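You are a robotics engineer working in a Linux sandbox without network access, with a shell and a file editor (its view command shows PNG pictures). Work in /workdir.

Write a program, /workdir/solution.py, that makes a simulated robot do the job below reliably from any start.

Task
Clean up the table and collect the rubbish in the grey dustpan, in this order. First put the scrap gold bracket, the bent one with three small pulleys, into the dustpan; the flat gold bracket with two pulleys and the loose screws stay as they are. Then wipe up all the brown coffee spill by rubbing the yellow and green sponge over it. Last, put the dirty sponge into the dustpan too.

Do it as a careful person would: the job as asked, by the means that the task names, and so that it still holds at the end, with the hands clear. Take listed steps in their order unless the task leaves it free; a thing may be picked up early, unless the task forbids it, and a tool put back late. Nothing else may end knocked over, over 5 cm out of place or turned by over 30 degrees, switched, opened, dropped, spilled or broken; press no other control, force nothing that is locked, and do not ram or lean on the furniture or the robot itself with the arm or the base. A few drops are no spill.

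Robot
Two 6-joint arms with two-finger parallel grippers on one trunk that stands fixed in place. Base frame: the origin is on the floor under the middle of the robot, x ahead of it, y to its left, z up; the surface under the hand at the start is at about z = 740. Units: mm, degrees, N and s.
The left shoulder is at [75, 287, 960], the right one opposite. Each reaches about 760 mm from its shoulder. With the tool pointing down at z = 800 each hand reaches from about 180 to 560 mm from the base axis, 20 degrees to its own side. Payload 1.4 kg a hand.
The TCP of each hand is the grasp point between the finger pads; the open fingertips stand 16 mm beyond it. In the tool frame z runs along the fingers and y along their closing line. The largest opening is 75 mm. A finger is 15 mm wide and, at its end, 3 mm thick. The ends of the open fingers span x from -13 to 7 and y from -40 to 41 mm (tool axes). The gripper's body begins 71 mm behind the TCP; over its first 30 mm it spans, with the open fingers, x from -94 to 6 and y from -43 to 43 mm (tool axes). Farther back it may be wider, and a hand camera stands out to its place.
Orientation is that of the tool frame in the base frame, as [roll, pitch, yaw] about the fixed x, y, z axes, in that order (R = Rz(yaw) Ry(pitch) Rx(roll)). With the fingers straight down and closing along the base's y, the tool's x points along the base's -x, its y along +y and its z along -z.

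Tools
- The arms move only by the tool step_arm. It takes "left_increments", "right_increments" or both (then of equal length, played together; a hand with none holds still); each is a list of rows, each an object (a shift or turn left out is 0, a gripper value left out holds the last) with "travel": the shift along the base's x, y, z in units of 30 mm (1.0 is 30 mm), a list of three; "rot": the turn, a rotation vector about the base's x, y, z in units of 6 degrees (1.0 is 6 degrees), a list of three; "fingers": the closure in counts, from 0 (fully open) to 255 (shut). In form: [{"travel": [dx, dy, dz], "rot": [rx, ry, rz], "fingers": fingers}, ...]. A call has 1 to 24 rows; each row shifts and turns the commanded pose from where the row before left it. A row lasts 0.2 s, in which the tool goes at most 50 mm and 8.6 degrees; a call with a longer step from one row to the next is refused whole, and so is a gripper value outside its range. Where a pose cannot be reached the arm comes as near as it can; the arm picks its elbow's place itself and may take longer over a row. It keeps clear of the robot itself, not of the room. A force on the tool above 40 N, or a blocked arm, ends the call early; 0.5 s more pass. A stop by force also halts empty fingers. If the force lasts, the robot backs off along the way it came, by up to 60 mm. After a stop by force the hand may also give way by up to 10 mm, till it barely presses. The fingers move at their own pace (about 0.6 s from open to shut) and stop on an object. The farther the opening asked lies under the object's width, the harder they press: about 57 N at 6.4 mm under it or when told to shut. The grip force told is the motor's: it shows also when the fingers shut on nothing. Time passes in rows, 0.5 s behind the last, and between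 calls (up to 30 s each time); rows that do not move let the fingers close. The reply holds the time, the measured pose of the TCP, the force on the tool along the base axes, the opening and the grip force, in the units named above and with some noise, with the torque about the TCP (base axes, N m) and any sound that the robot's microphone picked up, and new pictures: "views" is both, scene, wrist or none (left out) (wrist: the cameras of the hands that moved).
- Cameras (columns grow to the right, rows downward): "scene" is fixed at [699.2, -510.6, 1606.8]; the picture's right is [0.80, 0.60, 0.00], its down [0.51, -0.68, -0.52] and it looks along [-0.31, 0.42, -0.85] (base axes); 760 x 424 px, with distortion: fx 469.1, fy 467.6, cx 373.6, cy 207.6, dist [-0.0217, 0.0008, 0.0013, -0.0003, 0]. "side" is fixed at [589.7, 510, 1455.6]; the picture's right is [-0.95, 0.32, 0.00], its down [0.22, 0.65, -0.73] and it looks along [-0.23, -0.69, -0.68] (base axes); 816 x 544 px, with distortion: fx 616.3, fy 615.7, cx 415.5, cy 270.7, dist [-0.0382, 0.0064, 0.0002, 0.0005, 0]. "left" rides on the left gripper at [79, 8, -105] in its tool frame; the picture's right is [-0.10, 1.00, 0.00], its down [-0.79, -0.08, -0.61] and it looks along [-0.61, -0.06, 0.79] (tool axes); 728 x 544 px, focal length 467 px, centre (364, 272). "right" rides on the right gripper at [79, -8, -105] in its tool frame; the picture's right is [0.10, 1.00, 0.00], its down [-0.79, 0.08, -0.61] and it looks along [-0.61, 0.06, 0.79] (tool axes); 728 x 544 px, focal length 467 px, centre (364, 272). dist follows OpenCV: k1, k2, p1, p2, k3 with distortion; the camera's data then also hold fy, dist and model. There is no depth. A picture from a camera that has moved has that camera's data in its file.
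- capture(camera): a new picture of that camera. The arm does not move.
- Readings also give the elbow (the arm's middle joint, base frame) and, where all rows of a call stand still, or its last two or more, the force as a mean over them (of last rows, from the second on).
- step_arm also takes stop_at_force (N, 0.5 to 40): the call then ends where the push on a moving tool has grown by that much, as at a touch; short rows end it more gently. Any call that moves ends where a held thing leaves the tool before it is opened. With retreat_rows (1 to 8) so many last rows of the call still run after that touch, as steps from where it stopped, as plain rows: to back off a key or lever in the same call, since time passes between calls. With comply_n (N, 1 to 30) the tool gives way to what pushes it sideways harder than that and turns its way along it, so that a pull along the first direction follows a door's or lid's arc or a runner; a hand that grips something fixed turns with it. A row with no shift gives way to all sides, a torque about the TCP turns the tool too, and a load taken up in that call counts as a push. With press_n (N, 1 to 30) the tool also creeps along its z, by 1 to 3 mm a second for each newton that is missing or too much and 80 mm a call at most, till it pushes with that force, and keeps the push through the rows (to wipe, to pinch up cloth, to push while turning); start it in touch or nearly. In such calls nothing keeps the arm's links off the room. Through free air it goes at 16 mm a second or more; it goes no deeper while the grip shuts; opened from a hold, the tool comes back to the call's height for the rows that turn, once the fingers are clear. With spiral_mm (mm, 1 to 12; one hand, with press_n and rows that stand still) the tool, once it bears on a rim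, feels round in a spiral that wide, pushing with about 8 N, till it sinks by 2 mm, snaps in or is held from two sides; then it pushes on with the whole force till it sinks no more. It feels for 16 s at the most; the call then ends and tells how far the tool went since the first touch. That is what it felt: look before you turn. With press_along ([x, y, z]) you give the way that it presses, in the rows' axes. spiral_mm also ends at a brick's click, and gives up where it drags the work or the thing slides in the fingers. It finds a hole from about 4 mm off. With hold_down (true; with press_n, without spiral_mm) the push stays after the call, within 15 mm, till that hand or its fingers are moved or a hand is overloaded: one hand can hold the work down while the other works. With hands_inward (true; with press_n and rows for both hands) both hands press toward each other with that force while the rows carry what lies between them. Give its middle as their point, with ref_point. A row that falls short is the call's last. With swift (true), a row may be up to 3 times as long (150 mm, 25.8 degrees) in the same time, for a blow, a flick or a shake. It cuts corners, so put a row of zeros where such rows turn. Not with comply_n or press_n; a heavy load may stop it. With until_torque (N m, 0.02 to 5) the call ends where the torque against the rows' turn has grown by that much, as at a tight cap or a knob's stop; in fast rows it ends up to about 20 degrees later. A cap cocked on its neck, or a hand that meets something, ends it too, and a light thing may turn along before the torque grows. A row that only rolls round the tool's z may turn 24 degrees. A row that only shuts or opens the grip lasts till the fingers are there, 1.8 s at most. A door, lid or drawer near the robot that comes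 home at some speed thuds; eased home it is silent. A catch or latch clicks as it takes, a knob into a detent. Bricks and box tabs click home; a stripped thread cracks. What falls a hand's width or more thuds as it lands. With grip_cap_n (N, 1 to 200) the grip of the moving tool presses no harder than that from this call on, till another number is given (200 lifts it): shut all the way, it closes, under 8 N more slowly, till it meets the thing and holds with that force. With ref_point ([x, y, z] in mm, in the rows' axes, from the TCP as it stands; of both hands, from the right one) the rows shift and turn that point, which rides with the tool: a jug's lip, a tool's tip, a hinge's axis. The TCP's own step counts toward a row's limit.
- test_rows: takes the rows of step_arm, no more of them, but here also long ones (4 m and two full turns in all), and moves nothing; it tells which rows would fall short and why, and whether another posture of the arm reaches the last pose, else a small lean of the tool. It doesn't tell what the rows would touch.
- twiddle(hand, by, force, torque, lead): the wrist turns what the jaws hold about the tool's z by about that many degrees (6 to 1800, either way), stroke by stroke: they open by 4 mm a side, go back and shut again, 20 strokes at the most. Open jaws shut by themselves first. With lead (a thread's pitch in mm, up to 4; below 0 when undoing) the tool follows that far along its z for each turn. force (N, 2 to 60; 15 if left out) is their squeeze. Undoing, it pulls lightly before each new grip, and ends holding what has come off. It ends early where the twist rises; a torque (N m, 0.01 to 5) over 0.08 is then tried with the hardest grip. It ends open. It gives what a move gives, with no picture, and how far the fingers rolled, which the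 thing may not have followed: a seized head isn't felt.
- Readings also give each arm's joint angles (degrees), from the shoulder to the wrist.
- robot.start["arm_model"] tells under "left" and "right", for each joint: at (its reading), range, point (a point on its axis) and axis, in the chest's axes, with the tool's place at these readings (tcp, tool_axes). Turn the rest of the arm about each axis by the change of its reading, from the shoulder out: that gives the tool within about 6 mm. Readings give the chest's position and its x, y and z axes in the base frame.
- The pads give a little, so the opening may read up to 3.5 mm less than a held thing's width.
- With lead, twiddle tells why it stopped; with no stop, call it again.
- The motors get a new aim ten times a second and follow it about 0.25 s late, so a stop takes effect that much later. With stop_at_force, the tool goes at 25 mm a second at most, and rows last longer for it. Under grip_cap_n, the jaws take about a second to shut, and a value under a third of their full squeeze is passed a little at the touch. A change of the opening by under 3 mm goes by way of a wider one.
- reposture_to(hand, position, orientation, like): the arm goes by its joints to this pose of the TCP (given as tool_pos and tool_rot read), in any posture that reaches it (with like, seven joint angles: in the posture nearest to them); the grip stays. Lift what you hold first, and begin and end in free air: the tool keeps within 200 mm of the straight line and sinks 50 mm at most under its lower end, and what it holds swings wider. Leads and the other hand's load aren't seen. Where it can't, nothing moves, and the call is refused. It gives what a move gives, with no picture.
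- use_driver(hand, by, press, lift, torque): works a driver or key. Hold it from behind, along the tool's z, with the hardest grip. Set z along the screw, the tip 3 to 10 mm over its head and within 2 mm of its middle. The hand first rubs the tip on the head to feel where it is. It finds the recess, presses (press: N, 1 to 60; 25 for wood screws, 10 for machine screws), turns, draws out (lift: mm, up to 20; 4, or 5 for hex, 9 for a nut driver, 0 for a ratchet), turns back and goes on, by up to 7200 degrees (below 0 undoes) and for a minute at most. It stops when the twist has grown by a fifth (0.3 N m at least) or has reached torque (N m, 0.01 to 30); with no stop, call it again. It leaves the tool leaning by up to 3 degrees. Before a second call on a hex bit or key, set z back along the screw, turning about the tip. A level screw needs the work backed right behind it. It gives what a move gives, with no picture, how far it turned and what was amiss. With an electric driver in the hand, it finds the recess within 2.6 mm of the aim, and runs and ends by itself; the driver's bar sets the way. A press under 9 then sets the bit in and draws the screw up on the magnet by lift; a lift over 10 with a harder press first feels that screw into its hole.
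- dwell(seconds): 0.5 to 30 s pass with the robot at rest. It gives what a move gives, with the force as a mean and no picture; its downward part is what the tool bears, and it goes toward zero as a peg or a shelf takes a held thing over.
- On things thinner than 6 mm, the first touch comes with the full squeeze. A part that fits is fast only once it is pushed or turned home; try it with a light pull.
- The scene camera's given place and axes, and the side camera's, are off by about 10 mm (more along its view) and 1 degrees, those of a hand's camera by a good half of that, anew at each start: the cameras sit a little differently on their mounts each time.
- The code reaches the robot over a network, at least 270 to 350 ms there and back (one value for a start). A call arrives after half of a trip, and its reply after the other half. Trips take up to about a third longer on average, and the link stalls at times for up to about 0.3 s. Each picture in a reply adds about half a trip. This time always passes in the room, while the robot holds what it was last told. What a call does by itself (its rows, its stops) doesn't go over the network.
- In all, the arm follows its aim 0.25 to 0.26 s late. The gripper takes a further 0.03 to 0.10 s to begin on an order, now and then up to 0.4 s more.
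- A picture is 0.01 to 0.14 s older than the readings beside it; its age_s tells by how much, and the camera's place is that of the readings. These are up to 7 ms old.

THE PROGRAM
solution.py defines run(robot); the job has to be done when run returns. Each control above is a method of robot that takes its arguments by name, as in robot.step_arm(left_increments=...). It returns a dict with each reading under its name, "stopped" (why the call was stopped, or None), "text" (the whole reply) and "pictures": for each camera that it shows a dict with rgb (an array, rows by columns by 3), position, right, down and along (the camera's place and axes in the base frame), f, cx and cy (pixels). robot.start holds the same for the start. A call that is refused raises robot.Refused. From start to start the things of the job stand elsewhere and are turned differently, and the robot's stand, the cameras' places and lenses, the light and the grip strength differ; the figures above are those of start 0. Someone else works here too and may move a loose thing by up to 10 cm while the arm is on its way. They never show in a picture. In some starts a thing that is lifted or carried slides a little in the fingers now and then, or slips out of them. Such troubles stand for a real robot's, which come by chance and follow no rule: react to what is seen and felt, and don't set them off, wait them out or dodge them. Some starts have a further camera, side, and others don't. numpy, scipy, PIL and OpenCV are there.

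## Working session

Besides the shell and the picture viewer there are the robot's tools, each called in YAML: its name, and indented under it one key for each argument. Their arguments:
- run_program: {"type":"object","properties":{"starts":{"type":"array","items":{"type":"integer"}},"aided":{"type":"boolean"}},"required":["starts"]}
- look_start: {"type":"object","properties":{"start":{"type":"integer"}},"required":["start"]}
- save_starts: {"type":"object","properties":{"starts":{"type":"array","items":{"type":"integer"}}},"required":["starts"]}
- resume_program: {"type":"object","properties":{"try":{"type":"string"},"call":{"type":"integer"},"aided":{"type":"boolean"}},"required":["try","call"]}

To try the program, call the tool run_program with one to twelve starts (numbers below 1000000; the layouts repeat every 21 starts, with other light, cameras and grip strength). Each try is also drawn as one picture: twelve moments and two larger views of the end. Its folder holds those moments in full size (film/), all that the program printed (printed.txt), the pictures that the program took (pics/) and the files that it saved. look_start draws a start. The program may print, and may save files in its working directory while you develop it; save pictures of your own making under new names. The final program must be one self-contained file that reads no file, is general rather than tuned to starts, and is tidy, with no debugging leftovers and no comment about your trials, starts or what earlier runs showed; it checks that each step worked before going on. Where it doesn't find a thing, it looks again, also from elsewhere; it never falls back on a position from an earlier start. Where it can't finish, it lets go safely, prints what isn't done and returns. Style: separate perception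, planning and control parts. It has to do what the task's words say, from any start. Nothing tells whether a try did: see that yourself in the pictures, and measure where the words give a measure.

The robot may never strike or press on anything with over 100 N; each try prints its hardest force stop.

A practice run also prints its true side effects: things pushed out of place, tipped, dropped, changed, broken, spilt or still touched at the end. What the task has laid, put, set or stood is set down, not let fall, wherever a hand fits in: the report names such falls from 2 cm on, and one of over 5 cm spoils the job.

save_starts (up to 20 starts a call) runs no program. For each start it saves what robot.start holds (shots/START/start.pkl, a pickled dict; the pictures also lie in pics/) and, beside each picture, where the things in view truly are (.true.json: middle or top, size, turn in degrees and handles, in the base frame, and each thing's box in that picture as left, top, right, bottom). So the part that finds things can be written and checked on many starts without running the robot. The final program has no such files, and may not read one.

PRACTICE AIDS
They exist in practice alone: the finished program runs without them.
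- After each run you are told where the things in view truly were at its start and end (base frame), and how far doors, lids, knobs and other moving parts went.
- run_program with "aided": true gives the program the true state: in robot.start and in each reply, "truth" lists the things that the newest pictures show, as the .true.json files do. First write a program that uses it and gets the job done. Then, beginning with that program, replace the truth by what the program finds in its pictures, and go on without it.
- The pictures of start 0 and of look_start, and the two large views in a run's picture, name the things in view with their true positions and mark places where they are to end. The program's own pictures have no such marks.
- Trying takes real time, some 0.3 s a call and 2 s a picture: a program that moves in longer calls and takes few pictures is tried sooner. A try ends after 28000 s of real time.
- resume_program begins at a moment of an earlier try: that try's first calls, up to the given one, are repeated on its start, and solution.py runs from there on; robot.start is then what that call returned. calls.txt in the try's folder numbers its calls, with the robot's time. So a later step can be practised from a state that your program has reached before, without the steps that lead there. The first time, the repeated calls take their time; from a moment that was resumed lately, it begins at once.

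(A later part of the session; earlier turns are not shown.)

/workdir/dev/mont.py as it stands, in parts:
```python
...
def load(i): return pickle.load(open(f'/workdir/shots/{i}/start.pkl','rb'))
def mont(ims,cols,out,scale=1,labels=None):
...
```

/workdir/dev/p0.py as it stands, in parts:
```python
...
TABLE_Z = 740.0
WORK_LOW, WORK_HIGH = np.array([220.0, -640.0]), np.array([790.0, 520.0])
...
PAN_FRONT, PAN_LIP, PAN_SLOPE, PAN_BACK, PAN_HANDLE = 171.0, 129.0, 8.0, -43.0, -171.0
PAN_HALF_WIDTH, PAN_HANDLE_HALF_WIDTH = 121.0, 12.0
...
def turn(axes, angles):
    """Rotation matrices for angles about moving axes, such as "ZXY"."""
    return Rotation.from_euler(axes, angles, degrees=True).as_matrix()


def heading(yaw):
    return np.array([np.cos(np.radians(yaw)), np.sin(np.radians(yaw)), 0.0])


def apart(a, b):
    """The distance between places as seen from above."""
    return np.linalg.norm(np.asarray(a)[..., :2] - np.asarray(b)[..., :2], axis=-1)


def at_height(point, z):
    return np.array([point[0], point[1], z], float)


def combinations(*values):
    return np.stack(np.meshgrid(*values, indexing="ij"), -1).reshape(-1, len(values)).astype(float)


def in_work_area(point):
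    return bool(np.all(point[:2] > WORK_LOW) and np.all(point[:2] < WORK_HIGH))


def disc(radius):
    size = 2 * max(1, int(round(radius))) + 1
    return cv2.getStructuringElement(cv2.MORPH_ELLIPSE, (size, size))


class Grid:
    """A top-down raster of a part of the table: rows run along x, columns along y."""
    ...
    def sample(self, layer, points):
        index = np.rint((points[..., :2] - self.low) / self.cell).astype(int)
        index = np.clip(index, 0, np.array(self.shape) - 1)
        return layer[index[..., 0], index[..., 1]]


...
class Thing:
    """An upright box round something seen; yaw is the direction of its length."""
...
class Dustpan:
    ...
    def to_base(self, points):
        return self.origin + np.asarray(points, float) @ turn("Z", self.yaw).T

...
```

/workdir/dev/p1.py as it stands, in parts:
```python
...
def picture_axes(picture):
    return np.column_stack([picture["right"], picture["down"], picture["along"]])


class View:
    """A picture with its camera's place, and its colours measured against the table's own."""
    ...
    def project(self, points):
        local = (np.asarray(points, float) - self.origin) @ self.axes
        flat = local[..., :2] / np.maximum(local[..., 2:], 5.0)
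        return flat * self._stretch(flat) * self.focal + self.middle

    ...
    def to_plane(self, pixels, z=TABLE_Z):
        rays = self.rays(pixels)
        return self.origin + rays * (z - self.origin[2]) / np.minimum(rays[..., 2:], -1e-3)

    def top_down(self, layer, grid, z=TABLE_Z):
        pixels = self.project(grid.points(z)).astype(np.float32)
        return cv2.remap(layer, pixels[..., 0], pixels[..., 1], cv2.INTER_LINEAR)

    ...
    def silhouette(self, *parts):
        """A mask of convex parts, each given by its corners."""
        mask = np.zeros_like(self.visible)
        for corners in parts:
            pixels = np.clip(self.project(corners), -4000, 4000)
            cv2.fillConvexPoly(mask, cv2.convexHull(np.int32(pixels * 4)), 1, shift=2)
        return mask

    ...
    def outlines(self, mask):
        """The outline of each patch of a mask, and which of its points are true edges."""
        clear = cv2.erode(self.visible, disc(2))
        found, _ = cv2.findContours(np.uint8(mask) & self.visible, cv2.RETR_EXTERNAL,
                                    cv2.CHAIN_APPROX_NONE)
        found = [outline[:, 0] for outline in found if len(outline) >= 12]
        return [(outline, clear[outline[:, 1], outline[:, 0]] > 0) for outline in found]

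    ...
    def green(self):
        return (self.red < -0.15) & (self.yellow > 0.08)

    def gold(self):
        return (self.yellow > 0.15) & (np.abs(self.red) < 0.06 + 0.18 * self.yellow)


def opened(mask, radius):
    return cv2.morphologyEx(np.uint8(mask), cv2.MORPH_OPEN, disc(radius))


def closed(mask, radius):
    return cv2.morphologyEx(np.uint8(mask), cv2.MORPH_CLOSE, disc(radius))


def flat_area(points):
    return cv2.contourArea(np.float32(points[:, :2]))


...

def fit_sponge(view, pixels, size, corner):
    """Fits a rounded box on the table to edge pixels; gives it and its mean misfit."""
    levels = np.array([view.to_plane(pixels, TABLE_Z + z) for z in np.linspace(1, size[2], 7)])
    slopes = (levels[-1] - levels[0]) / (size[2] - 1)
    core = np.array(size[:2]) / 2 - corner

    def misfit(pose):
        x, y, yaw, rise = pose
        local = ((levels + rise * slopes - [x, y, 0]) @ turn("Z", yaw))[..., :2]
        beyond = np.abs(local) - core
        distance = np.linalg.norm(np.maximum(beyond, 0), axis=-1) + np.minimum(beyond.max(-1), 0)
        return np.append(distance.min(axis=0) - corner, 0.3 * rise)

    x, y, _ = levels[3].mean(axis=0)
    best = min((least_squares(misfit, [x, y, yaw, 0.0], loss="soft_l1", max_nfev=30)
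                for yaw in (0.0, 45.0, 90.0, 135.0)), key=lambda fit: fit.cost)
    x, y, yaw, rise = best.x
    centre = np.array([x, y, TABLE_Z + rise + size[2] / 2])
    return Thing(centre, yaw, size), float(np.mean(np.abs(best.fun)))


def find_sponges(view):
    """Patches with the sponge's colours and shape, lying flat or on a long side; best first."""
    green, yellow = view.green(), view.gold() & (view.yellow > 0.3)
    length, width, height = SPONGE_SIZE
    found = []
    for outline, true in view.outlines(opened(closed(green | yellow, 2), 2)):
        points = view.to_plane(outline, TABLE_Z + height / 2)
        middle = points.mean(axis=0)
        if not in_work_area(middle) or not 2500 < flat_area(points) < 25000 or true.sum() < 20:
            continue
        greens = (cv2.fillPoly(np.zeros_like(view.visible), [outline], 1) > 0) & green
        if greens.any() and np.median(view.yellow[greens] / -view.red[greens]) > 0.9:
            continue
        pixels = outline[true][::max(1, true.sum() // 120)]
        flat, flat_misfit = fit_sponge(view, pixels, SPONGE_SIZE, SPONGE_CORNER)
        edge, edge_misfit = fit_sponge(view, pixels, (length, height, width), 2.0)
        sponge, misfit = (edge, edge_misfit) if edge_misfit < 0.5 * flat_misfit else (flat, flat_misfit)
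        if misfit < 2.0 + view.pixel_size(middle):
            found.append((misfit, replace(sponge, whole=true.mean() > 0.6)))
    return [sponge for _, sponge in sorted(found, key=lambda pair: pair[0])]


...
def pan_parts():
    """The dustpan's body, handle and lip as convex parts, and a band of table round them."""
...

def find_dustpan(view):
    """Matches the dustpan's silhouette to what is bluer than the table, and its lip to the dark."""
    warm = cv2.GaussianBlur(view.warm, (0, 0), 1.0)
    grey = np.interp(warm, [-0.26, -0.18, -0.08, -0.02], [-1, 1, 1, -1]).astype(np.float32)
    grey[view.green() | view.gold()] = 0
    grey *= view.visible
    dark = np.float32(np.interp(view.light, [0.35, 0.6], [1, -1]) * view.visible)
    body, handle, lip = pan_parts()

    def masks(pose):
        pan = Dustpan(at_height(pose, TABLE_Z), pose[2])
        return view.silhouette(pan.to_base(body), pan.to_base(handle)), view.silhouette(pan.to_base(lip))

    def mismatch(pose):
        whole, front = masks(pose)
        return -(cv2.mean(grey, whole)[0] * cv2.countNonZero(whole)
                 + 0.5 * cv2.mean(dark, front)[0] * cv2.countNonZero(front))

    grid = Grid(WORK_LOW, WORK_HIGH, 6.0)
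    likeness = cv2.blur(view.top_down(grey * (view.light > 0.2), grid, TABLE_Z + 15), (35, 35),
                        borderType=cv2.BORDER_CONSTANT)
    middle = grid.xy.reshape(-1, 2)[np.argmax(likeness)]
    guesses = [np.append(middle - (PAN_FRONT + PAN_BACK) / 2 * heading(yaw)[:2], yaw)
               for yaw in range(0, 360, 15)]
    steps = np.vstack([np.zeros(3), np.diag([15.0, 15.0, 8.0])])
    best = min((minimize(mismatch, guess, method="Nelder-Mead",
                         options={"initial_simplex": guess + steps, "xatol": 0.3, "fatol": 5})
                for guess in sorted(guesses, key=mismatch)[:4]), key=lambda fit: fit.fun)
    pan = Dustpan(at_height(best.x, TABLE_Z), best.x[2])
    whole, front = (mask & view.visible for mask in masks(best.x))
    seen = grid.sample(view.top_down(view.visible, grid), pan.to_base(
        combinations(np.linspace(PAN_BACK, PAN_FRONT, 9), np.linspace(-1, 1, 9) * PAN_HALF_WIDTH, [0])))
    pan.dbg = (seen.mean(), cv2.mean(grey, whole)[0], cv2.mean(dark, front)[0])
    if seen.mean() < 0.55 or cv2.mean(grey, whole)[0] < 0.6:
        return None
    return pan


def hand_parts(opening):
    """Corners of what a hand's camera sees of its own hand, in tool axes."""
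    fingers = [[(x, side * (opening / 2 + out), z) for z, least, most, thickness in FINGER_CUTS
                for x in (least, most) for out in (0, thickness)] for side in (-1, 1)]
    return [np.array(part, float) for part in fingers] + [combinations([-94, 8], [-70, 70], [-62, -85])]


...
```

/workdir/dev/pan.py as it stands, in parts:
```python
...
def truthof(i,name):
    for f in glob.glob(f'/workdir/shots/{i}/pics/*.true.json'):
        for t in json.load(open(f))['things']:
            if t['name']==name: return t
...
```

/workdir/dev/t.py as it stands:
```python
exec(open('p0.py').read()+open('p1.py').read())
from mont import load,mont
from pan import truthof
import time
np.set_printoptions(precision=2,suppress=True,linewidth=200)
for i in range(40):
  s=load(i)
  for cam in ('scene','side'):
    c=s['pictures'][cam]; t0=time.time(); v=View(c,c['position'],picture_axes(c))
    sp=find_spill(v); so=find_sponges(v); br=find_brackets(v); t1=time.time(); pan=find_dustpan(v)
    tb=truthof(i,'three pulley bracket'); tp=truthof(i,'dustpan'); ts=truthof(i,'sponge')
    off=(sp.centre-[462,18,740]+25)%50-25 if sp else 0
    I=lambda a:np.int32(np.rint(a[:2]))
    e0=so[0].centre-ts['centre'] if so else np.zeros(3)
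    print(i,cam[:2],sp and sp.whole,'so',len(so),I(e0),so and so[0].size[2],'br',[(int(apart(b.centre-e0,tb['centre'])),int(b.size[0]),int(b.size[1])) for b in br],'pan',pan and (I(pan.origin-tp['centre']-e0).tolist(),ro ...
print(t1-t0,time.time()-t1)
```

View /workdir/dev/pics/a.png

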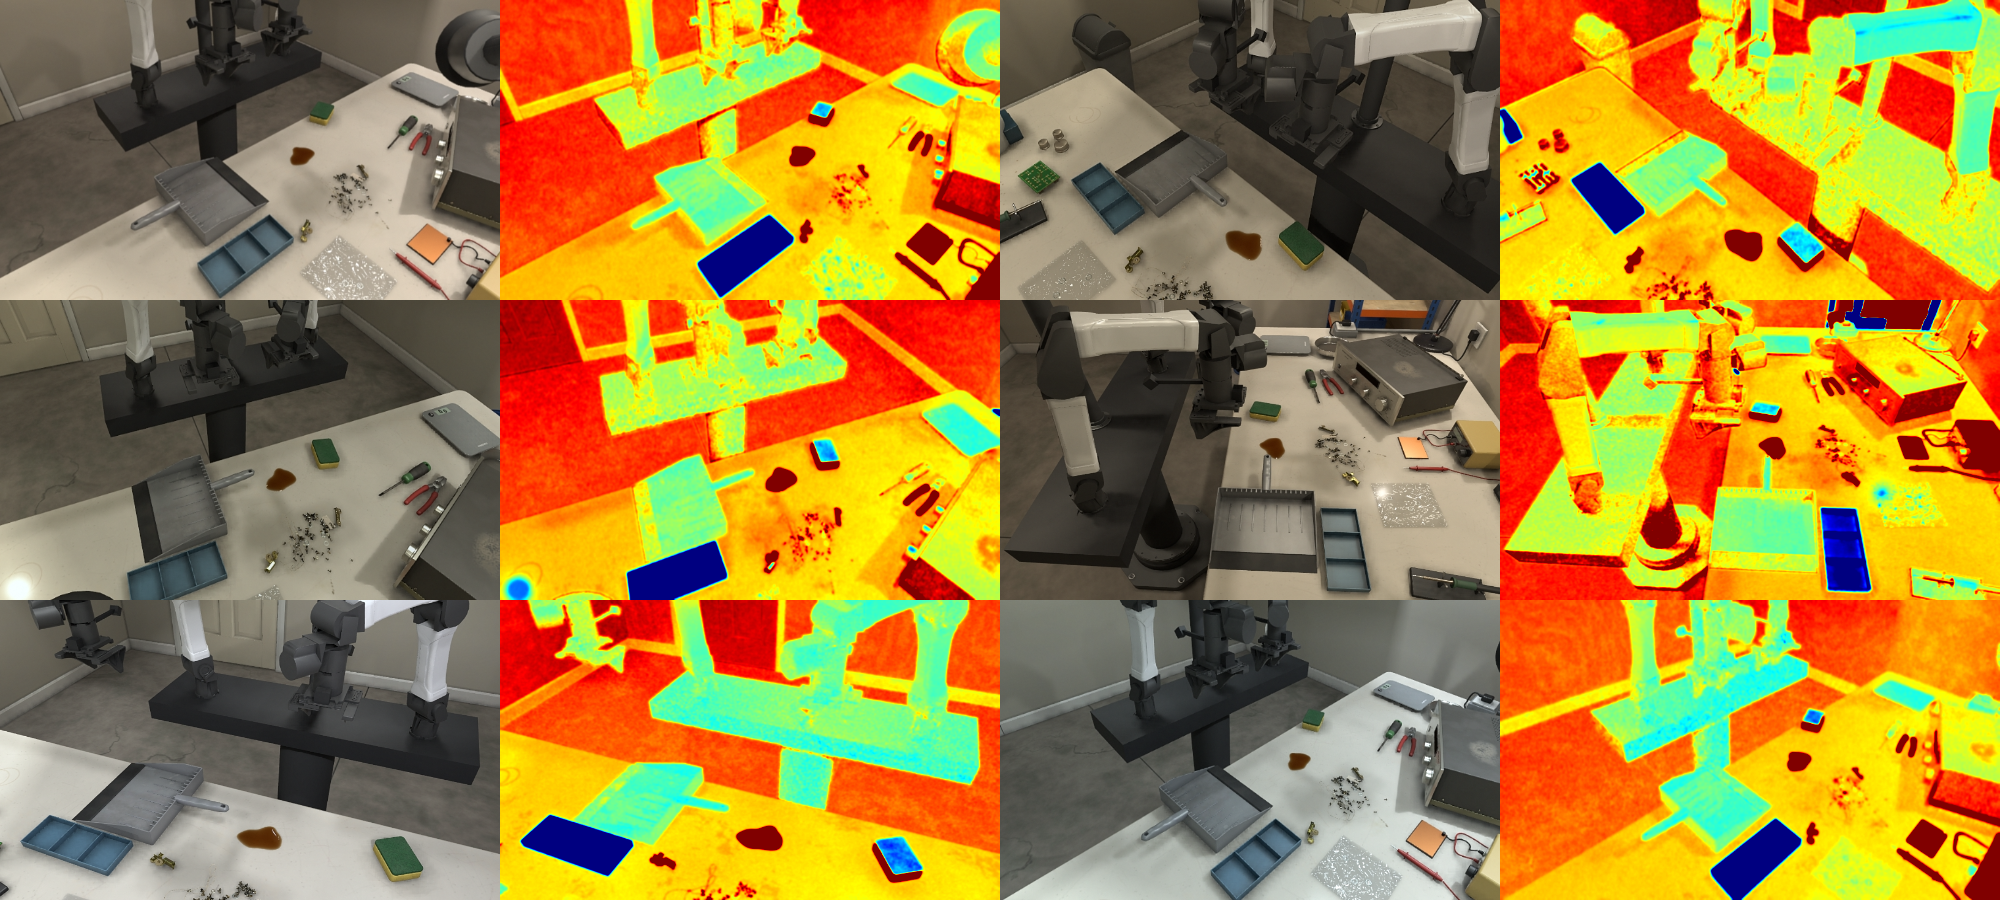

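```bash
cd /workdir/dev; python - <<'E'
s=open('p1.py').read()
a=s.index('def find_dustpan'); b=s.index('def hand_parts')
s=s[:a]+'''def find_dustpan(view):
    """Matches the dustpan's silhouette to what is bluer than the table, and its lip to the dark."""
    warm = cv2.GaussianBlur(view.warm, (0, 0), 1.0)
    known = view.visible * ~(view.green() | view.gold())
    bluish = np.interp(warm, [-0.3, -0.22, -0.05, -0.02], [-1, 1, 1, -1])
    grey = np.float32(np.minimum(bluish, np.interp(view.light, [0.22, 0.4], [-0.5, 1])) * known)
    black = np.interp(view.light, [0.38, 0.6], [1.5, -1])
    black = np.float32(np.minimum(black, np.interp(warm, [-0.3, -0.2, 0, 0.05], [-1, 2, 2, -1])) * known)
    parts = pan_parts()

    def scores(pose):
        pan = Dustpan(at_height(pose, TABLE_Z), pose[2])
        body, handle, lip = (view.silhouette(pan.to_base(part)) & view.visible for part in parts)
        regions = ((grey, cv2.subtract(body, lip)), (grey, cv2.subtract(handle, body)), (black, lip))
        return np.array([(cv2.mean(layer, mask)[0], cv2.countNonZero(mask)) for layer, mask in regions])

    def mismatch(pose):
        return -np.prod(scores(pose), axis=1) @ [1.0, 2.0, 1.0]

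    grid = Grid(WORK_LOW, WORK_HIGH, 6.0)
    likeness = cv2.blur(view.top_down(grey, grid, TABLE_Z + 15).clip(0), (33, 33),
                        borderType=cv2.BORDER_CONSTANT)
    middle = grid.xy.reshape(-1, 2)[np.argmax(likeness)]
    guesses = [np.append(middle - (PAN_LIP + PAN_BACK) / 2 * heading(yaw)[:2], yaw)
               for yaw in range(0, 360, 10)]
    guesses = [min(quarter, key=mismatch) for quarter in np.array_split(guesses, 4)]
    steps = np.vstack([np.zeros(3), np.diag([15.0, 15.0, 8.0])])
    best = min((minimize(mismatch, guess, method="Nelder-Mead",
                         options={"initial_simplex": guess + steps, "xatol": 0.3, "fatol": 5})
                for guess in guesses), key=lambda fit: fit.fun)
    pan = Dustpan(at_height(best.x, TABLE_Z), best.x[2])
    floor = combinations(np.linspace(PAN_BACK, PAN_FRONT, 9), np.linspace(-1, 1, 9) * PAN_HALF_WIDTH, [0])
    seen = grid.sample(view.top_down(view.visible, grid), pan.to_base(floor)).mean()
    body, handle, lip = scores(best.x)[:, 0]
    pan.dbg = (seen, body, handle, lip)
    return pan


'''+s[b:]
a=s.index('def fit_sponge'); b=s.index('def find_sponges')
s=s[:a]+'''def fit_sponge(view, pixels, size, corner):
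    """Fits a rounded box on the table to edge pixels; gives it and its mean misfit."""
    levels = np.array([view.to_plane(pixels, TABLE_Z + z) for z in np.linspace(1, size[2], 7)])
    core = np.array(size[:2]) / 2 - corner

    def misfit(pose):
        x, y, yaw, swell = pose
        beyond = np.abs((levels - [x, y, 0]) @ turn("Z", yaw))[..., :2] - core
        distance = np.linalg.norm(np.maximum(beyond, 0), axis=-1) + np.minimum(beyond.max(-1), 0)
        return np.append(distance.min(axis=0) - corner - swell, np.full(len(pixels) // 4, swell / 2))

    x, y, _ = levels[3].mean(axis=0)
    best = min((least_squares(misfit, [x, y, yaw, 0.0], loss="soft_l1", max_nfev=30)
                for yaw in (0.0, 45.0, 90.0, 135.0)), key=lambda fit: fit.cost)
    sponge = Thing(at_height(best.x, TABLE_Z + size[2] / 2), best.x[2], size)
    return sponge, float(np.mean(np.abs(best.fun)))


'''+s[b:]
s=s.replace("found.append((misfit, replace(sponge, whole=true.mean() > 0.6)))","found.append((misfit, replace(sponge, whole=true.mean() > 0.6))); found[-1][1].dbg=round(misfit,1)")
open('p1.py','w').write(s)
s=open('t.py').read()
s=s.replace("so and so[0].size[2]","[(x.size[2],x.dbg) for x in so]")
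open('t.py','w').write(s)
E
python t.py
```

```text
0 sc True so 1 [  5 -12] [(32.0, 0.9)] br [(5, 45, 25)] pan ([7, 3], 1, [1.0, 0.9, 0.7, 1.5])
0 si True so 1 [-1  8] [(32.0, 0.3)] br [(4, 65, 25), (253, 53, 17)] pan ([3, -1], 0, [1.0, 0.9, 0.6, 1.0])
1 sc True so 1 [-29  17] [(32.0, 0.9)] br [(26, 65, 26)] pan ([20, -14], 2, [1.0, 0.8, 0.9, 1.4])
1 si True so 2 [ 375 -758] [(32.0, 1.3), (32.0, 1.4)] br [(836, 64, 35)] pan ([-365, 763], 1, [1.0, 0.6, 0.4, 1.2])
2 sc True so 1 [-10  13] [(32.0, 0.4)] br [(7, 64, 27)] pan ([2, -13], 0, [1.0, 1.0, 0.9, 1.3])
2 si True so 1 [-1 22] [(32.0, 0.9)] br [(12, 53, 41), (143, 49, 15)] pan ([4, -20], -1, [1.0, 0.9, 0.8, 1.5])
3 sc True so 1 [-11   5] [(32.0, 0.4)] br [(4, 60, 30)] pan ([-6, -3], -2, [1.0, 0.9, 0.8, 0.9])
3 si True so 1 [-2 11] [(32.0, 0.7)] br [(3, 58, 30), (239, 50, 16)] pan ([4, 7], 0, [1.0, 0.9, 0.7, 1.4])
4 sc True so 1 [1 8] [(32.0, 0.9)] br [(7, 55, 29), (225, 49, 14)] pan ([-7, 0], 0, [1.0, 0.8, 0.5, 1.3])
4 si True so 1 [-9 -8] [(32.0, 0.6)] br [(3, 57, 26), (234, 53, 16)] pan ([-2, -6], 0, [1.0, 0.8, 0.4, 1.5])
5 sc True so 1 [ 14 -14] [(32.0, 0.8)] br [(18, 55, 28)] pan ([2, 10], 0, [1.0, 0.9, 0.7, 1.0])
5 si True so 1 [-2  8] [(32.0, 0.7)] br [(11, 52, 40)] pan ([8, -8], 1, [1.0, 0.6, 0.5, 1.5])
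6 sc True so 1 [20  8] [(32.0, 0.7)] br [(14, 53, 26), (252, 50, 14)] pan ([-3, 18], -2, [1.0, 0.8, 0.7, 1.2])
6 si True so 1 [-10  11] [(32.0, 1.0)] br [(12, 59, 24), (237, 47, 14)] pan ([5, -10], 0, [1.0, 0.8, 0.8, 1.5])
7 sc True so 1 [-21  -8] [(32.0, 0.8)] br [(13, 59, 29), (250, 52, 13)] pan ([10, -10], 0, [1.0, 1.0, 0.8, 1.3])
7 si True so 1 [ 6 23] [(32.0, 0.8)] br [(10, 50, 26), (254, 48, 17)] pan ([-6, 4], -2, [1.0, 0.8, 0.5, 0.9])
8 sc True so 1 [ 16 -15] [(32.0, 0.9)] br [(225, 50, 13)] pan ([1, 2], 0, [1.0, 0.9, 0.8, 1.4])
8 si True so 1 [ 4 12] [(32.0, 0.8)] br [(6, 55, 34)] pan ([2, -4], 0, [1.0, 0.7, 0.3, 1.5])
9 sc True so 1 [-3  3] [(32.0, 1.0)] br [(2, 55, 33), (202, 49, 13)] pan ([6, 1], 1, [1.0, 0.9, 0.7, 1.4])
9 si True so 1 [ 5 27] [(32.0, 0.8)] br [(15, 58, 28)] pan ([-2, -10], 0, [1.0, 0.7, 0.5, 1.3])
10 sc True so 1 [-16 -13] [(32.0, 1.0)] br [(5, 44, 29), (272, 45, 13)] pan ([2, 2], 1, [1.0, 0.8, 0.6, 1.3])
10 si True so 1 [1 7] [(32.0, 0.7)] br [(11, 51, 28), (284, 48, 15)] pan ([3, 4], 1, [1.0, 0.8, 0.2, 1.4])
11 sc True so 1 [ 22 -23] [(32.0, 0.7)] br [(14, 58, 25)] pan ([19, 8], 3, [1.0, 0.8, 0.5, 1.3])
11 si True so 1 [-2  2] [(32.0, 0.4)] br [(3, 60, 32)] pan ([-9, 1], -1, [1.0, 0.8, 0.4, 1.4])
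12 sc True so 1 [ 6 -4] [(32.0, 0.8)] br [(10, 55, 28)] pan ([-4, 10], 1, [1.0, 0.7, 0.2, 1.4])
12 si True so 1 [1 3] [(32.0, 1.6)] br [(11, 63, 25)] pan ([1, -1], 0, [1.0, 0.6, 0.4, 1.3])
13 sc True so 1 [-2 -4] [(32.0, 1.4)] br [(7, 61, 22), (241, 45, 13)] pan ([-5, -7], -1, [1.0, 0.9, 0.9, 1.5])
13 si True so 1 [17  1] [(32.0, 0.5)] br [(9, 54, 29)] pan ([3, 9], 0, [1.0, 0.9, 0.8, 1.3])
14 sc True so 1 [10  8] [(32.0, 0.5)] br [(5, 59, 24), (252, 51, 13)] pan ([4, 3], 0, [1.0, 0.9, 0.4, 0.6])
14 si True so 1 [  6 -11] [(32.0, 0.8)] br [(1, 55, 28), (246, 49, 14)] pan ([2, 5], 0, [1.0, 0.9, 0.8, 1.5])
15 sc True so 1 [-5  4] [(32.0, 0.5)] br [(4, 62, 34), (252, 55, 16)] pan ([5, -4], 1, [1.0, 0.9, 0.8, 1.4])
15 si True so 1 [7 1] [(32.0, 0.7)] br [(1, 55, 32), (249, 47, 17)] pan ([1, 1], 1, [1.0, 0.7, 0.4, 1.2])
16 sc True so 1 [-4  0] [(32.0, 0.8)] br [(7, 56, 26), (261, 53, 15)] pan ([1, 5], -1, [1.0, 0.8, 0.8, 1.2])
16 si True so 1 [  4 -21] [(32.0, 1.0)] br [(15, 55, 36), (256, 50, 18)] pan ([-1, 20], -1, [1.0, 0.7, 0.5, 1.4])
17 sc True so 1 [-6  7] [(32.0, 0.4)] br [(10, 58, 28)] pan ([-3, -11], -1, [1.0, 0.9, 1.0, 1.3])
17 si True so 1 [  5 -18] [(32.0, 1.0)] br [(5, 54, 35), (283, 46, 16)] pan ([-4, 9], -1, [1.0, 0.7, 0.5, 1.4])
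18 sc True so 1 [-6  5] [(32.0, 0.8)] br [(8, 57, 33), (279, 46, 14)] pan ([7, -4], 0, [1.0, 1.0, 0.8, 1.3])
18 si True so 1 [16 -6] [(32.0, 0.8)] br [(1, 52, 27)] pan ([-1, 4], -1, [1.0, 0.9, 0.7, 1.4])
19 sc True so 1 [1 8] [(32.0, 0.5)] br [(13, 53, 26)] pan ([11, 5], 1, [1.0, 0.9, 0.8, 1.3])
19 si True so 1 [ 14 -17] [(32.0, 0.6)] br [(4, 58, 28), (293, 54, 16)] pan ([0, -10], 0, [1.0, 0.9, 0.7, 1.3])
20 sc True so 1 [ 27 -29] [(32.0, 1.2)] br [(22, 52, 27), (292, 49, 12)] pan ([-10, 25], -3, [1.0, 0.8, 0.6, 1.4])
20 si True so 1 [ 1 -4] [(32.0, 0.9)] br [(7, 58, 27)] pan ([-1, -1], -1, [1.0, 0.8, 0.4, 1.5])
21 sc True so 1 [8 8] [(32.0, 1.3)] br [(5, 57, 25)] pan ([5, 4], 0, [1.0, 0.8, 0.6, 1.4])
21 si True so 1 [ 0 -6] [(32.0, 0.7)] br [(4, 66, 35)] pan ([3, 0], 0, [1.0, 0.9, 0.9, 1.2])
22 sc True so 1 [ 17 -33] [(32.0, 1.4)] br [(9, 62, 25)] pan ([-2, 14], 1, [1.0, 0.9, 0.8, 1.2])
22 si True so 1 [-1  0] [(32.0, 0.6)] br [(7, 54, 33)] pan ([5, 1], 1, [1.0, 0.9, 0.7, 1.4])
23 sc True so 1 [-5 -1] [(32.0, 1.5)] br [(5, 54, 36)] pan ([10, 4], 0, [1.0, 0.9, 0.8, 1.4])
23 si True so 1 [-4 -3] [(32.0, 0.5)] br [(2, 65, 27), (155, 51, 17)] pan ([0, -2], -1, [1.0, 0.9, 0.9, 1.2])
24 sc True so 1 [26  7] [(32.0, 0.6)] br [(1, 64, 29)] pan ([3, 2], 0, [1.0, 0.9, 0.8, 0.6])
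24 si True so 1 [ 0 -7] [(32.0, 0.9)] br [(10, 65, 29)] pan ([3, 0], 1, [1.0, 0.5, 0.4, 1.5])
25 sc True so 1 [  4 -14] [(32.0, 0.9)] br [(8, 43, 24)] pan ([4, 2], 1, [1.0, 0.9, 0.7, 1.3])
25 si True so 1 [3 3] [(32.0, 0.4)] br [(5, 56, 28)] pan ([-1, -4], 0, [1.0, 0.9, 0.7, 1.5])
26 sc True so 1 [-49 -17] [(32.0, 0.7)] br [(12, 57, 33), (283, 53, 18)] pan ([5, -18], 0, [1.0, 1.0, 1.0, 1.3])
26 si True so 1 [  9 -16] [(32.0, 1.2)] br [(4, 64, 26), (275, 48, 16)] pan ([0, 11], -1, [1.0, 0.7, 0.7, 1.4])
27 sc True so 1 [15  2] [(32.0, 1.4)] br [(10, 53, 27)] pan ([-3, 4], 0, [1.0, 0.9, 0.8, 1.4])
27 si True so 1 [ 1 -5] [(32.0, 0.6)] br [(7, 53, 26), (253, 49, 17)] pan ([-2, 4], -1, [1.0, 0.9, 0.6, 1.1])
28 sc True so 1 [ 5 10] [(32.0, 0.6)] br [(4, 59, 28), (248, 50, 13)] pan ([2, 0], -1, [1.0, 0.9, 0.7, 1.4])
28 si True so 1 [-1 10] [(32.0, 0.5)] br [(7, 55, 28), (257, 50, 19)] pan ([0, 2], -1, [1.0, 0.9, 0.5, 1.0])
29 sc True so 1 [-14  -5] [(32.0, 0.4)] br [(8, 56, 41)] pan ([-9, -17], -1, [1.0, 1.0, 1.0, 1.3])
29 si True so 1 [-2  2] [(32.0, 0.7)] br [(4, 55, 25), (222, 49, 14)] pan ([-2, 5], -1, [1.0, 0.9, 0.8, 1.4])
30 sc True so 1 [-7 12] [(32.0, 0.8)] br [(5, 54, 33), (199, 50, 15)] pan ([6, -5], 0, [1.0, 1.0, 0.8, 1.4])
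30 si True so 1 [-16   6] [(32.0, 0.6)] br [(5, 64, 26), (207, 48, 18)] pan ([-8, 0], 0, [1.0, 0.8, 0.6, 1.4])
31 sc True so 1 [-17  -1] [(32.0, 0.4)] br [(3, 53, 30), (279, 52, 16)] pan ([-1, -6], 0, [1.0, 0.9, 0.6, 1.5])
31 si True so 1 [13 -3] [(32.0, 0.7)] br [(3, 58, 25), (274, 48, 15)] pan ([2, 0], 1, [1.0, 0.9, 0.7, 1.4])
32 sc True so 1 [ 8 22] [(32.0, 0.5)] br [(12, 56, 32)] pan ([7, 16], 0, [1.0, 0.7, 0.1, 1.4])
32 si True so 1 [6 1] [(32.0, 1.4)] br [(1, 55, 43), (199, 46, 14)] pan ([0, 6], 1, [1.0, 0.7, 0.7, 1.3])
33 sc True so 1 [-15  19] [(32.0, 0.7)] br [(9, 54, 28), (234, 47, 14)] pan ([5, -7], 2, [1.0, 0.9, 0.6, 1.3])
33 si True so 1 [-5  0] [(32.0, 0.7)] br [(2, 60, 34), (243, 52, 16)] pan ([-3, -4], 2, [1.0, 0.8, 0.3, 1.4])
34 sc True so 1 [-2 -6] [(32.0, 0.6)] br [(6, 55, 23), (254, 47, 15)] pan ([5, -17], 0, [1.0, 1.0, 0.9, 1.4])
34 si True so 1 [3 0] [(32.0, 0.8)] br [(5, 55, 30), (249, 51, 14)] pan ([0, 5], 0, [1.0, 0.9, 0.8, 1.4])
35 sc True so 1 [17  6] [(32.0, 0.5)] br [(8, 61, 31)] pan ([9, 10], 1, [1.0, 0.8, 0.6, 0.8])
35 si True so 1 [19  0] [(32.0, 0.9)] br [(10, 59, 26)] pan ([-3, -2], -1, [1.0, 0.8, 0.3, 1.5])
36 sc True so 1 [ 13 -12] [(32.0, 0.3)] br [(9, 71, 28), (256, 51, 20)] pan ([-7, -13], 0, [1.0, 0.9, 0.8, 1.4])
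36 si True so 1 [2 1] [(32.0, 0.8)] br [(6, 54, 38), (245, 53, 18)] pan ([-1, -4], 0, [1.0, 0.8, 0.9, 1.4])
37 sc True so 1 [ 32 -17] [(32.0, 1.4)] br [(12, 64, 34)] pan ([-5, 11], 0, [1.0, 0.7, 0.1, 1.4])
37 si True so 1 [7 6] [(32.0, 0.4)] br [(3, 53, 28)] pan ([-1, 5], -1, [1.0, 0.9, 0.7, 1.2])
38 sc True so 1 [-7 29] [(32.0, 0.9)] br [(18, 44, 25)] pan ([9, -11], 0, [1.0, 0.8, 0.4, 1.5])
38 si True so 1 [  5 -19] [(32.0, 0.8)] br [(6, 55, 31), (298, 50, 18)] pan ([4, -1], 0, [1.0, 0.9, 0.7, 1.1])
39 sc True so 1 [-21 -24] [(32.0, 0.8)] br [(11, 53, 25), (276, 48, 13)] pan ([10, -2], 1, [1.0, 1.0, 0.8, 1.4])
39 si True so 1 [10 -2] [(32.0, 0.6)] br [(2, 64, 32), (278, 56, 17)] pan ([4, -4], 0, [1.0, 0.9, 0.5, 1.0])
0.15062403678894043 0.36045098304748535
```

```bash
cd /workdir/dev; cat > v2.py <<'E'
exec(open('p0.py').read()+open('p1.py').read())
from mont import load,mont
from pan import truthof
ims=[]
rows=[]
for i in range(40):
  for cam in ('scene','side'):
    c=load(i)['pictures'][cam]; v=View(c,c['position'],picture_axes(c))
    g=v.green()
    for o,t in v.outlines(opened(closed(g,2),2)):
        P=v.to_plane(o,770)
        if flat_area(P)<1500 or not in_work_area(P.mean(0)): continue
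        m=cv2.erode(cv2.fillPoly(np.zeros_like(v.visible),[o],1),disc(2))>0
        rows.append((apart(P.mean(0),truthof(i,'sponge')['centre'])<80,np.median(v.yellow[m&g]/-v.red[m&g]),np.std(np.log(v.light[m])),np.median(v.red[m]),np.median(v.light[m]),i))
    b=truthof(i,'three pulley bracket')
    if cam=='scene' or i<8:
        u=np.int32(v.project(b['centre'])); im=cv2.getRectSubPix(c['rgb'],(70,70),tuple(map(float,u)))
        mk=cv2.getRectSubPix(np.uint8(v.gold())*255,(70,70),tuple(map(float,u)))
        ims.append(np.hstack([im,np.dstack([mk]*3)]))
R=np.array(rows); np.set_printoptions(precision=2,suppress=True)
for k in (1,0): print(k,(R[:,0]==k).sum(),'\n',np.percentile(R[R[:,0]==k],[0,5,50,95,100],axis=0))
mont(ims,6,'pics/a.png',2.2)
E
python v2.py
```

```text
1 80 
 [[ 1.    0.59  0.03 -0.46  0.31  0.  ]
 [ 1.    0.59  0.03 -0.46  0.32  1.95]
 [ 1.    0.65  0.04 -0.45  0.35 19.5 ]
 [ 1.    0.69  0.07 -0.43  0.38 37.05]
 [ 1.    0.7   0.1  -0.43  0.4  39.  ]]
0 47 
 [[ 0.    0.68  0.09 -0.54  0.36  0.  ]
 [ 0.    0.83  0.12 -0.53  0.37  2.3 ]
 [ 0.    1.07  0.17 -0.46  0.4  19.  ]
 [ 0.    1.16  0.2  -0.29  0.55 37.7 ]
 [ 0.    1.21  0.21 -0.2   0.64 39.  ]]
```

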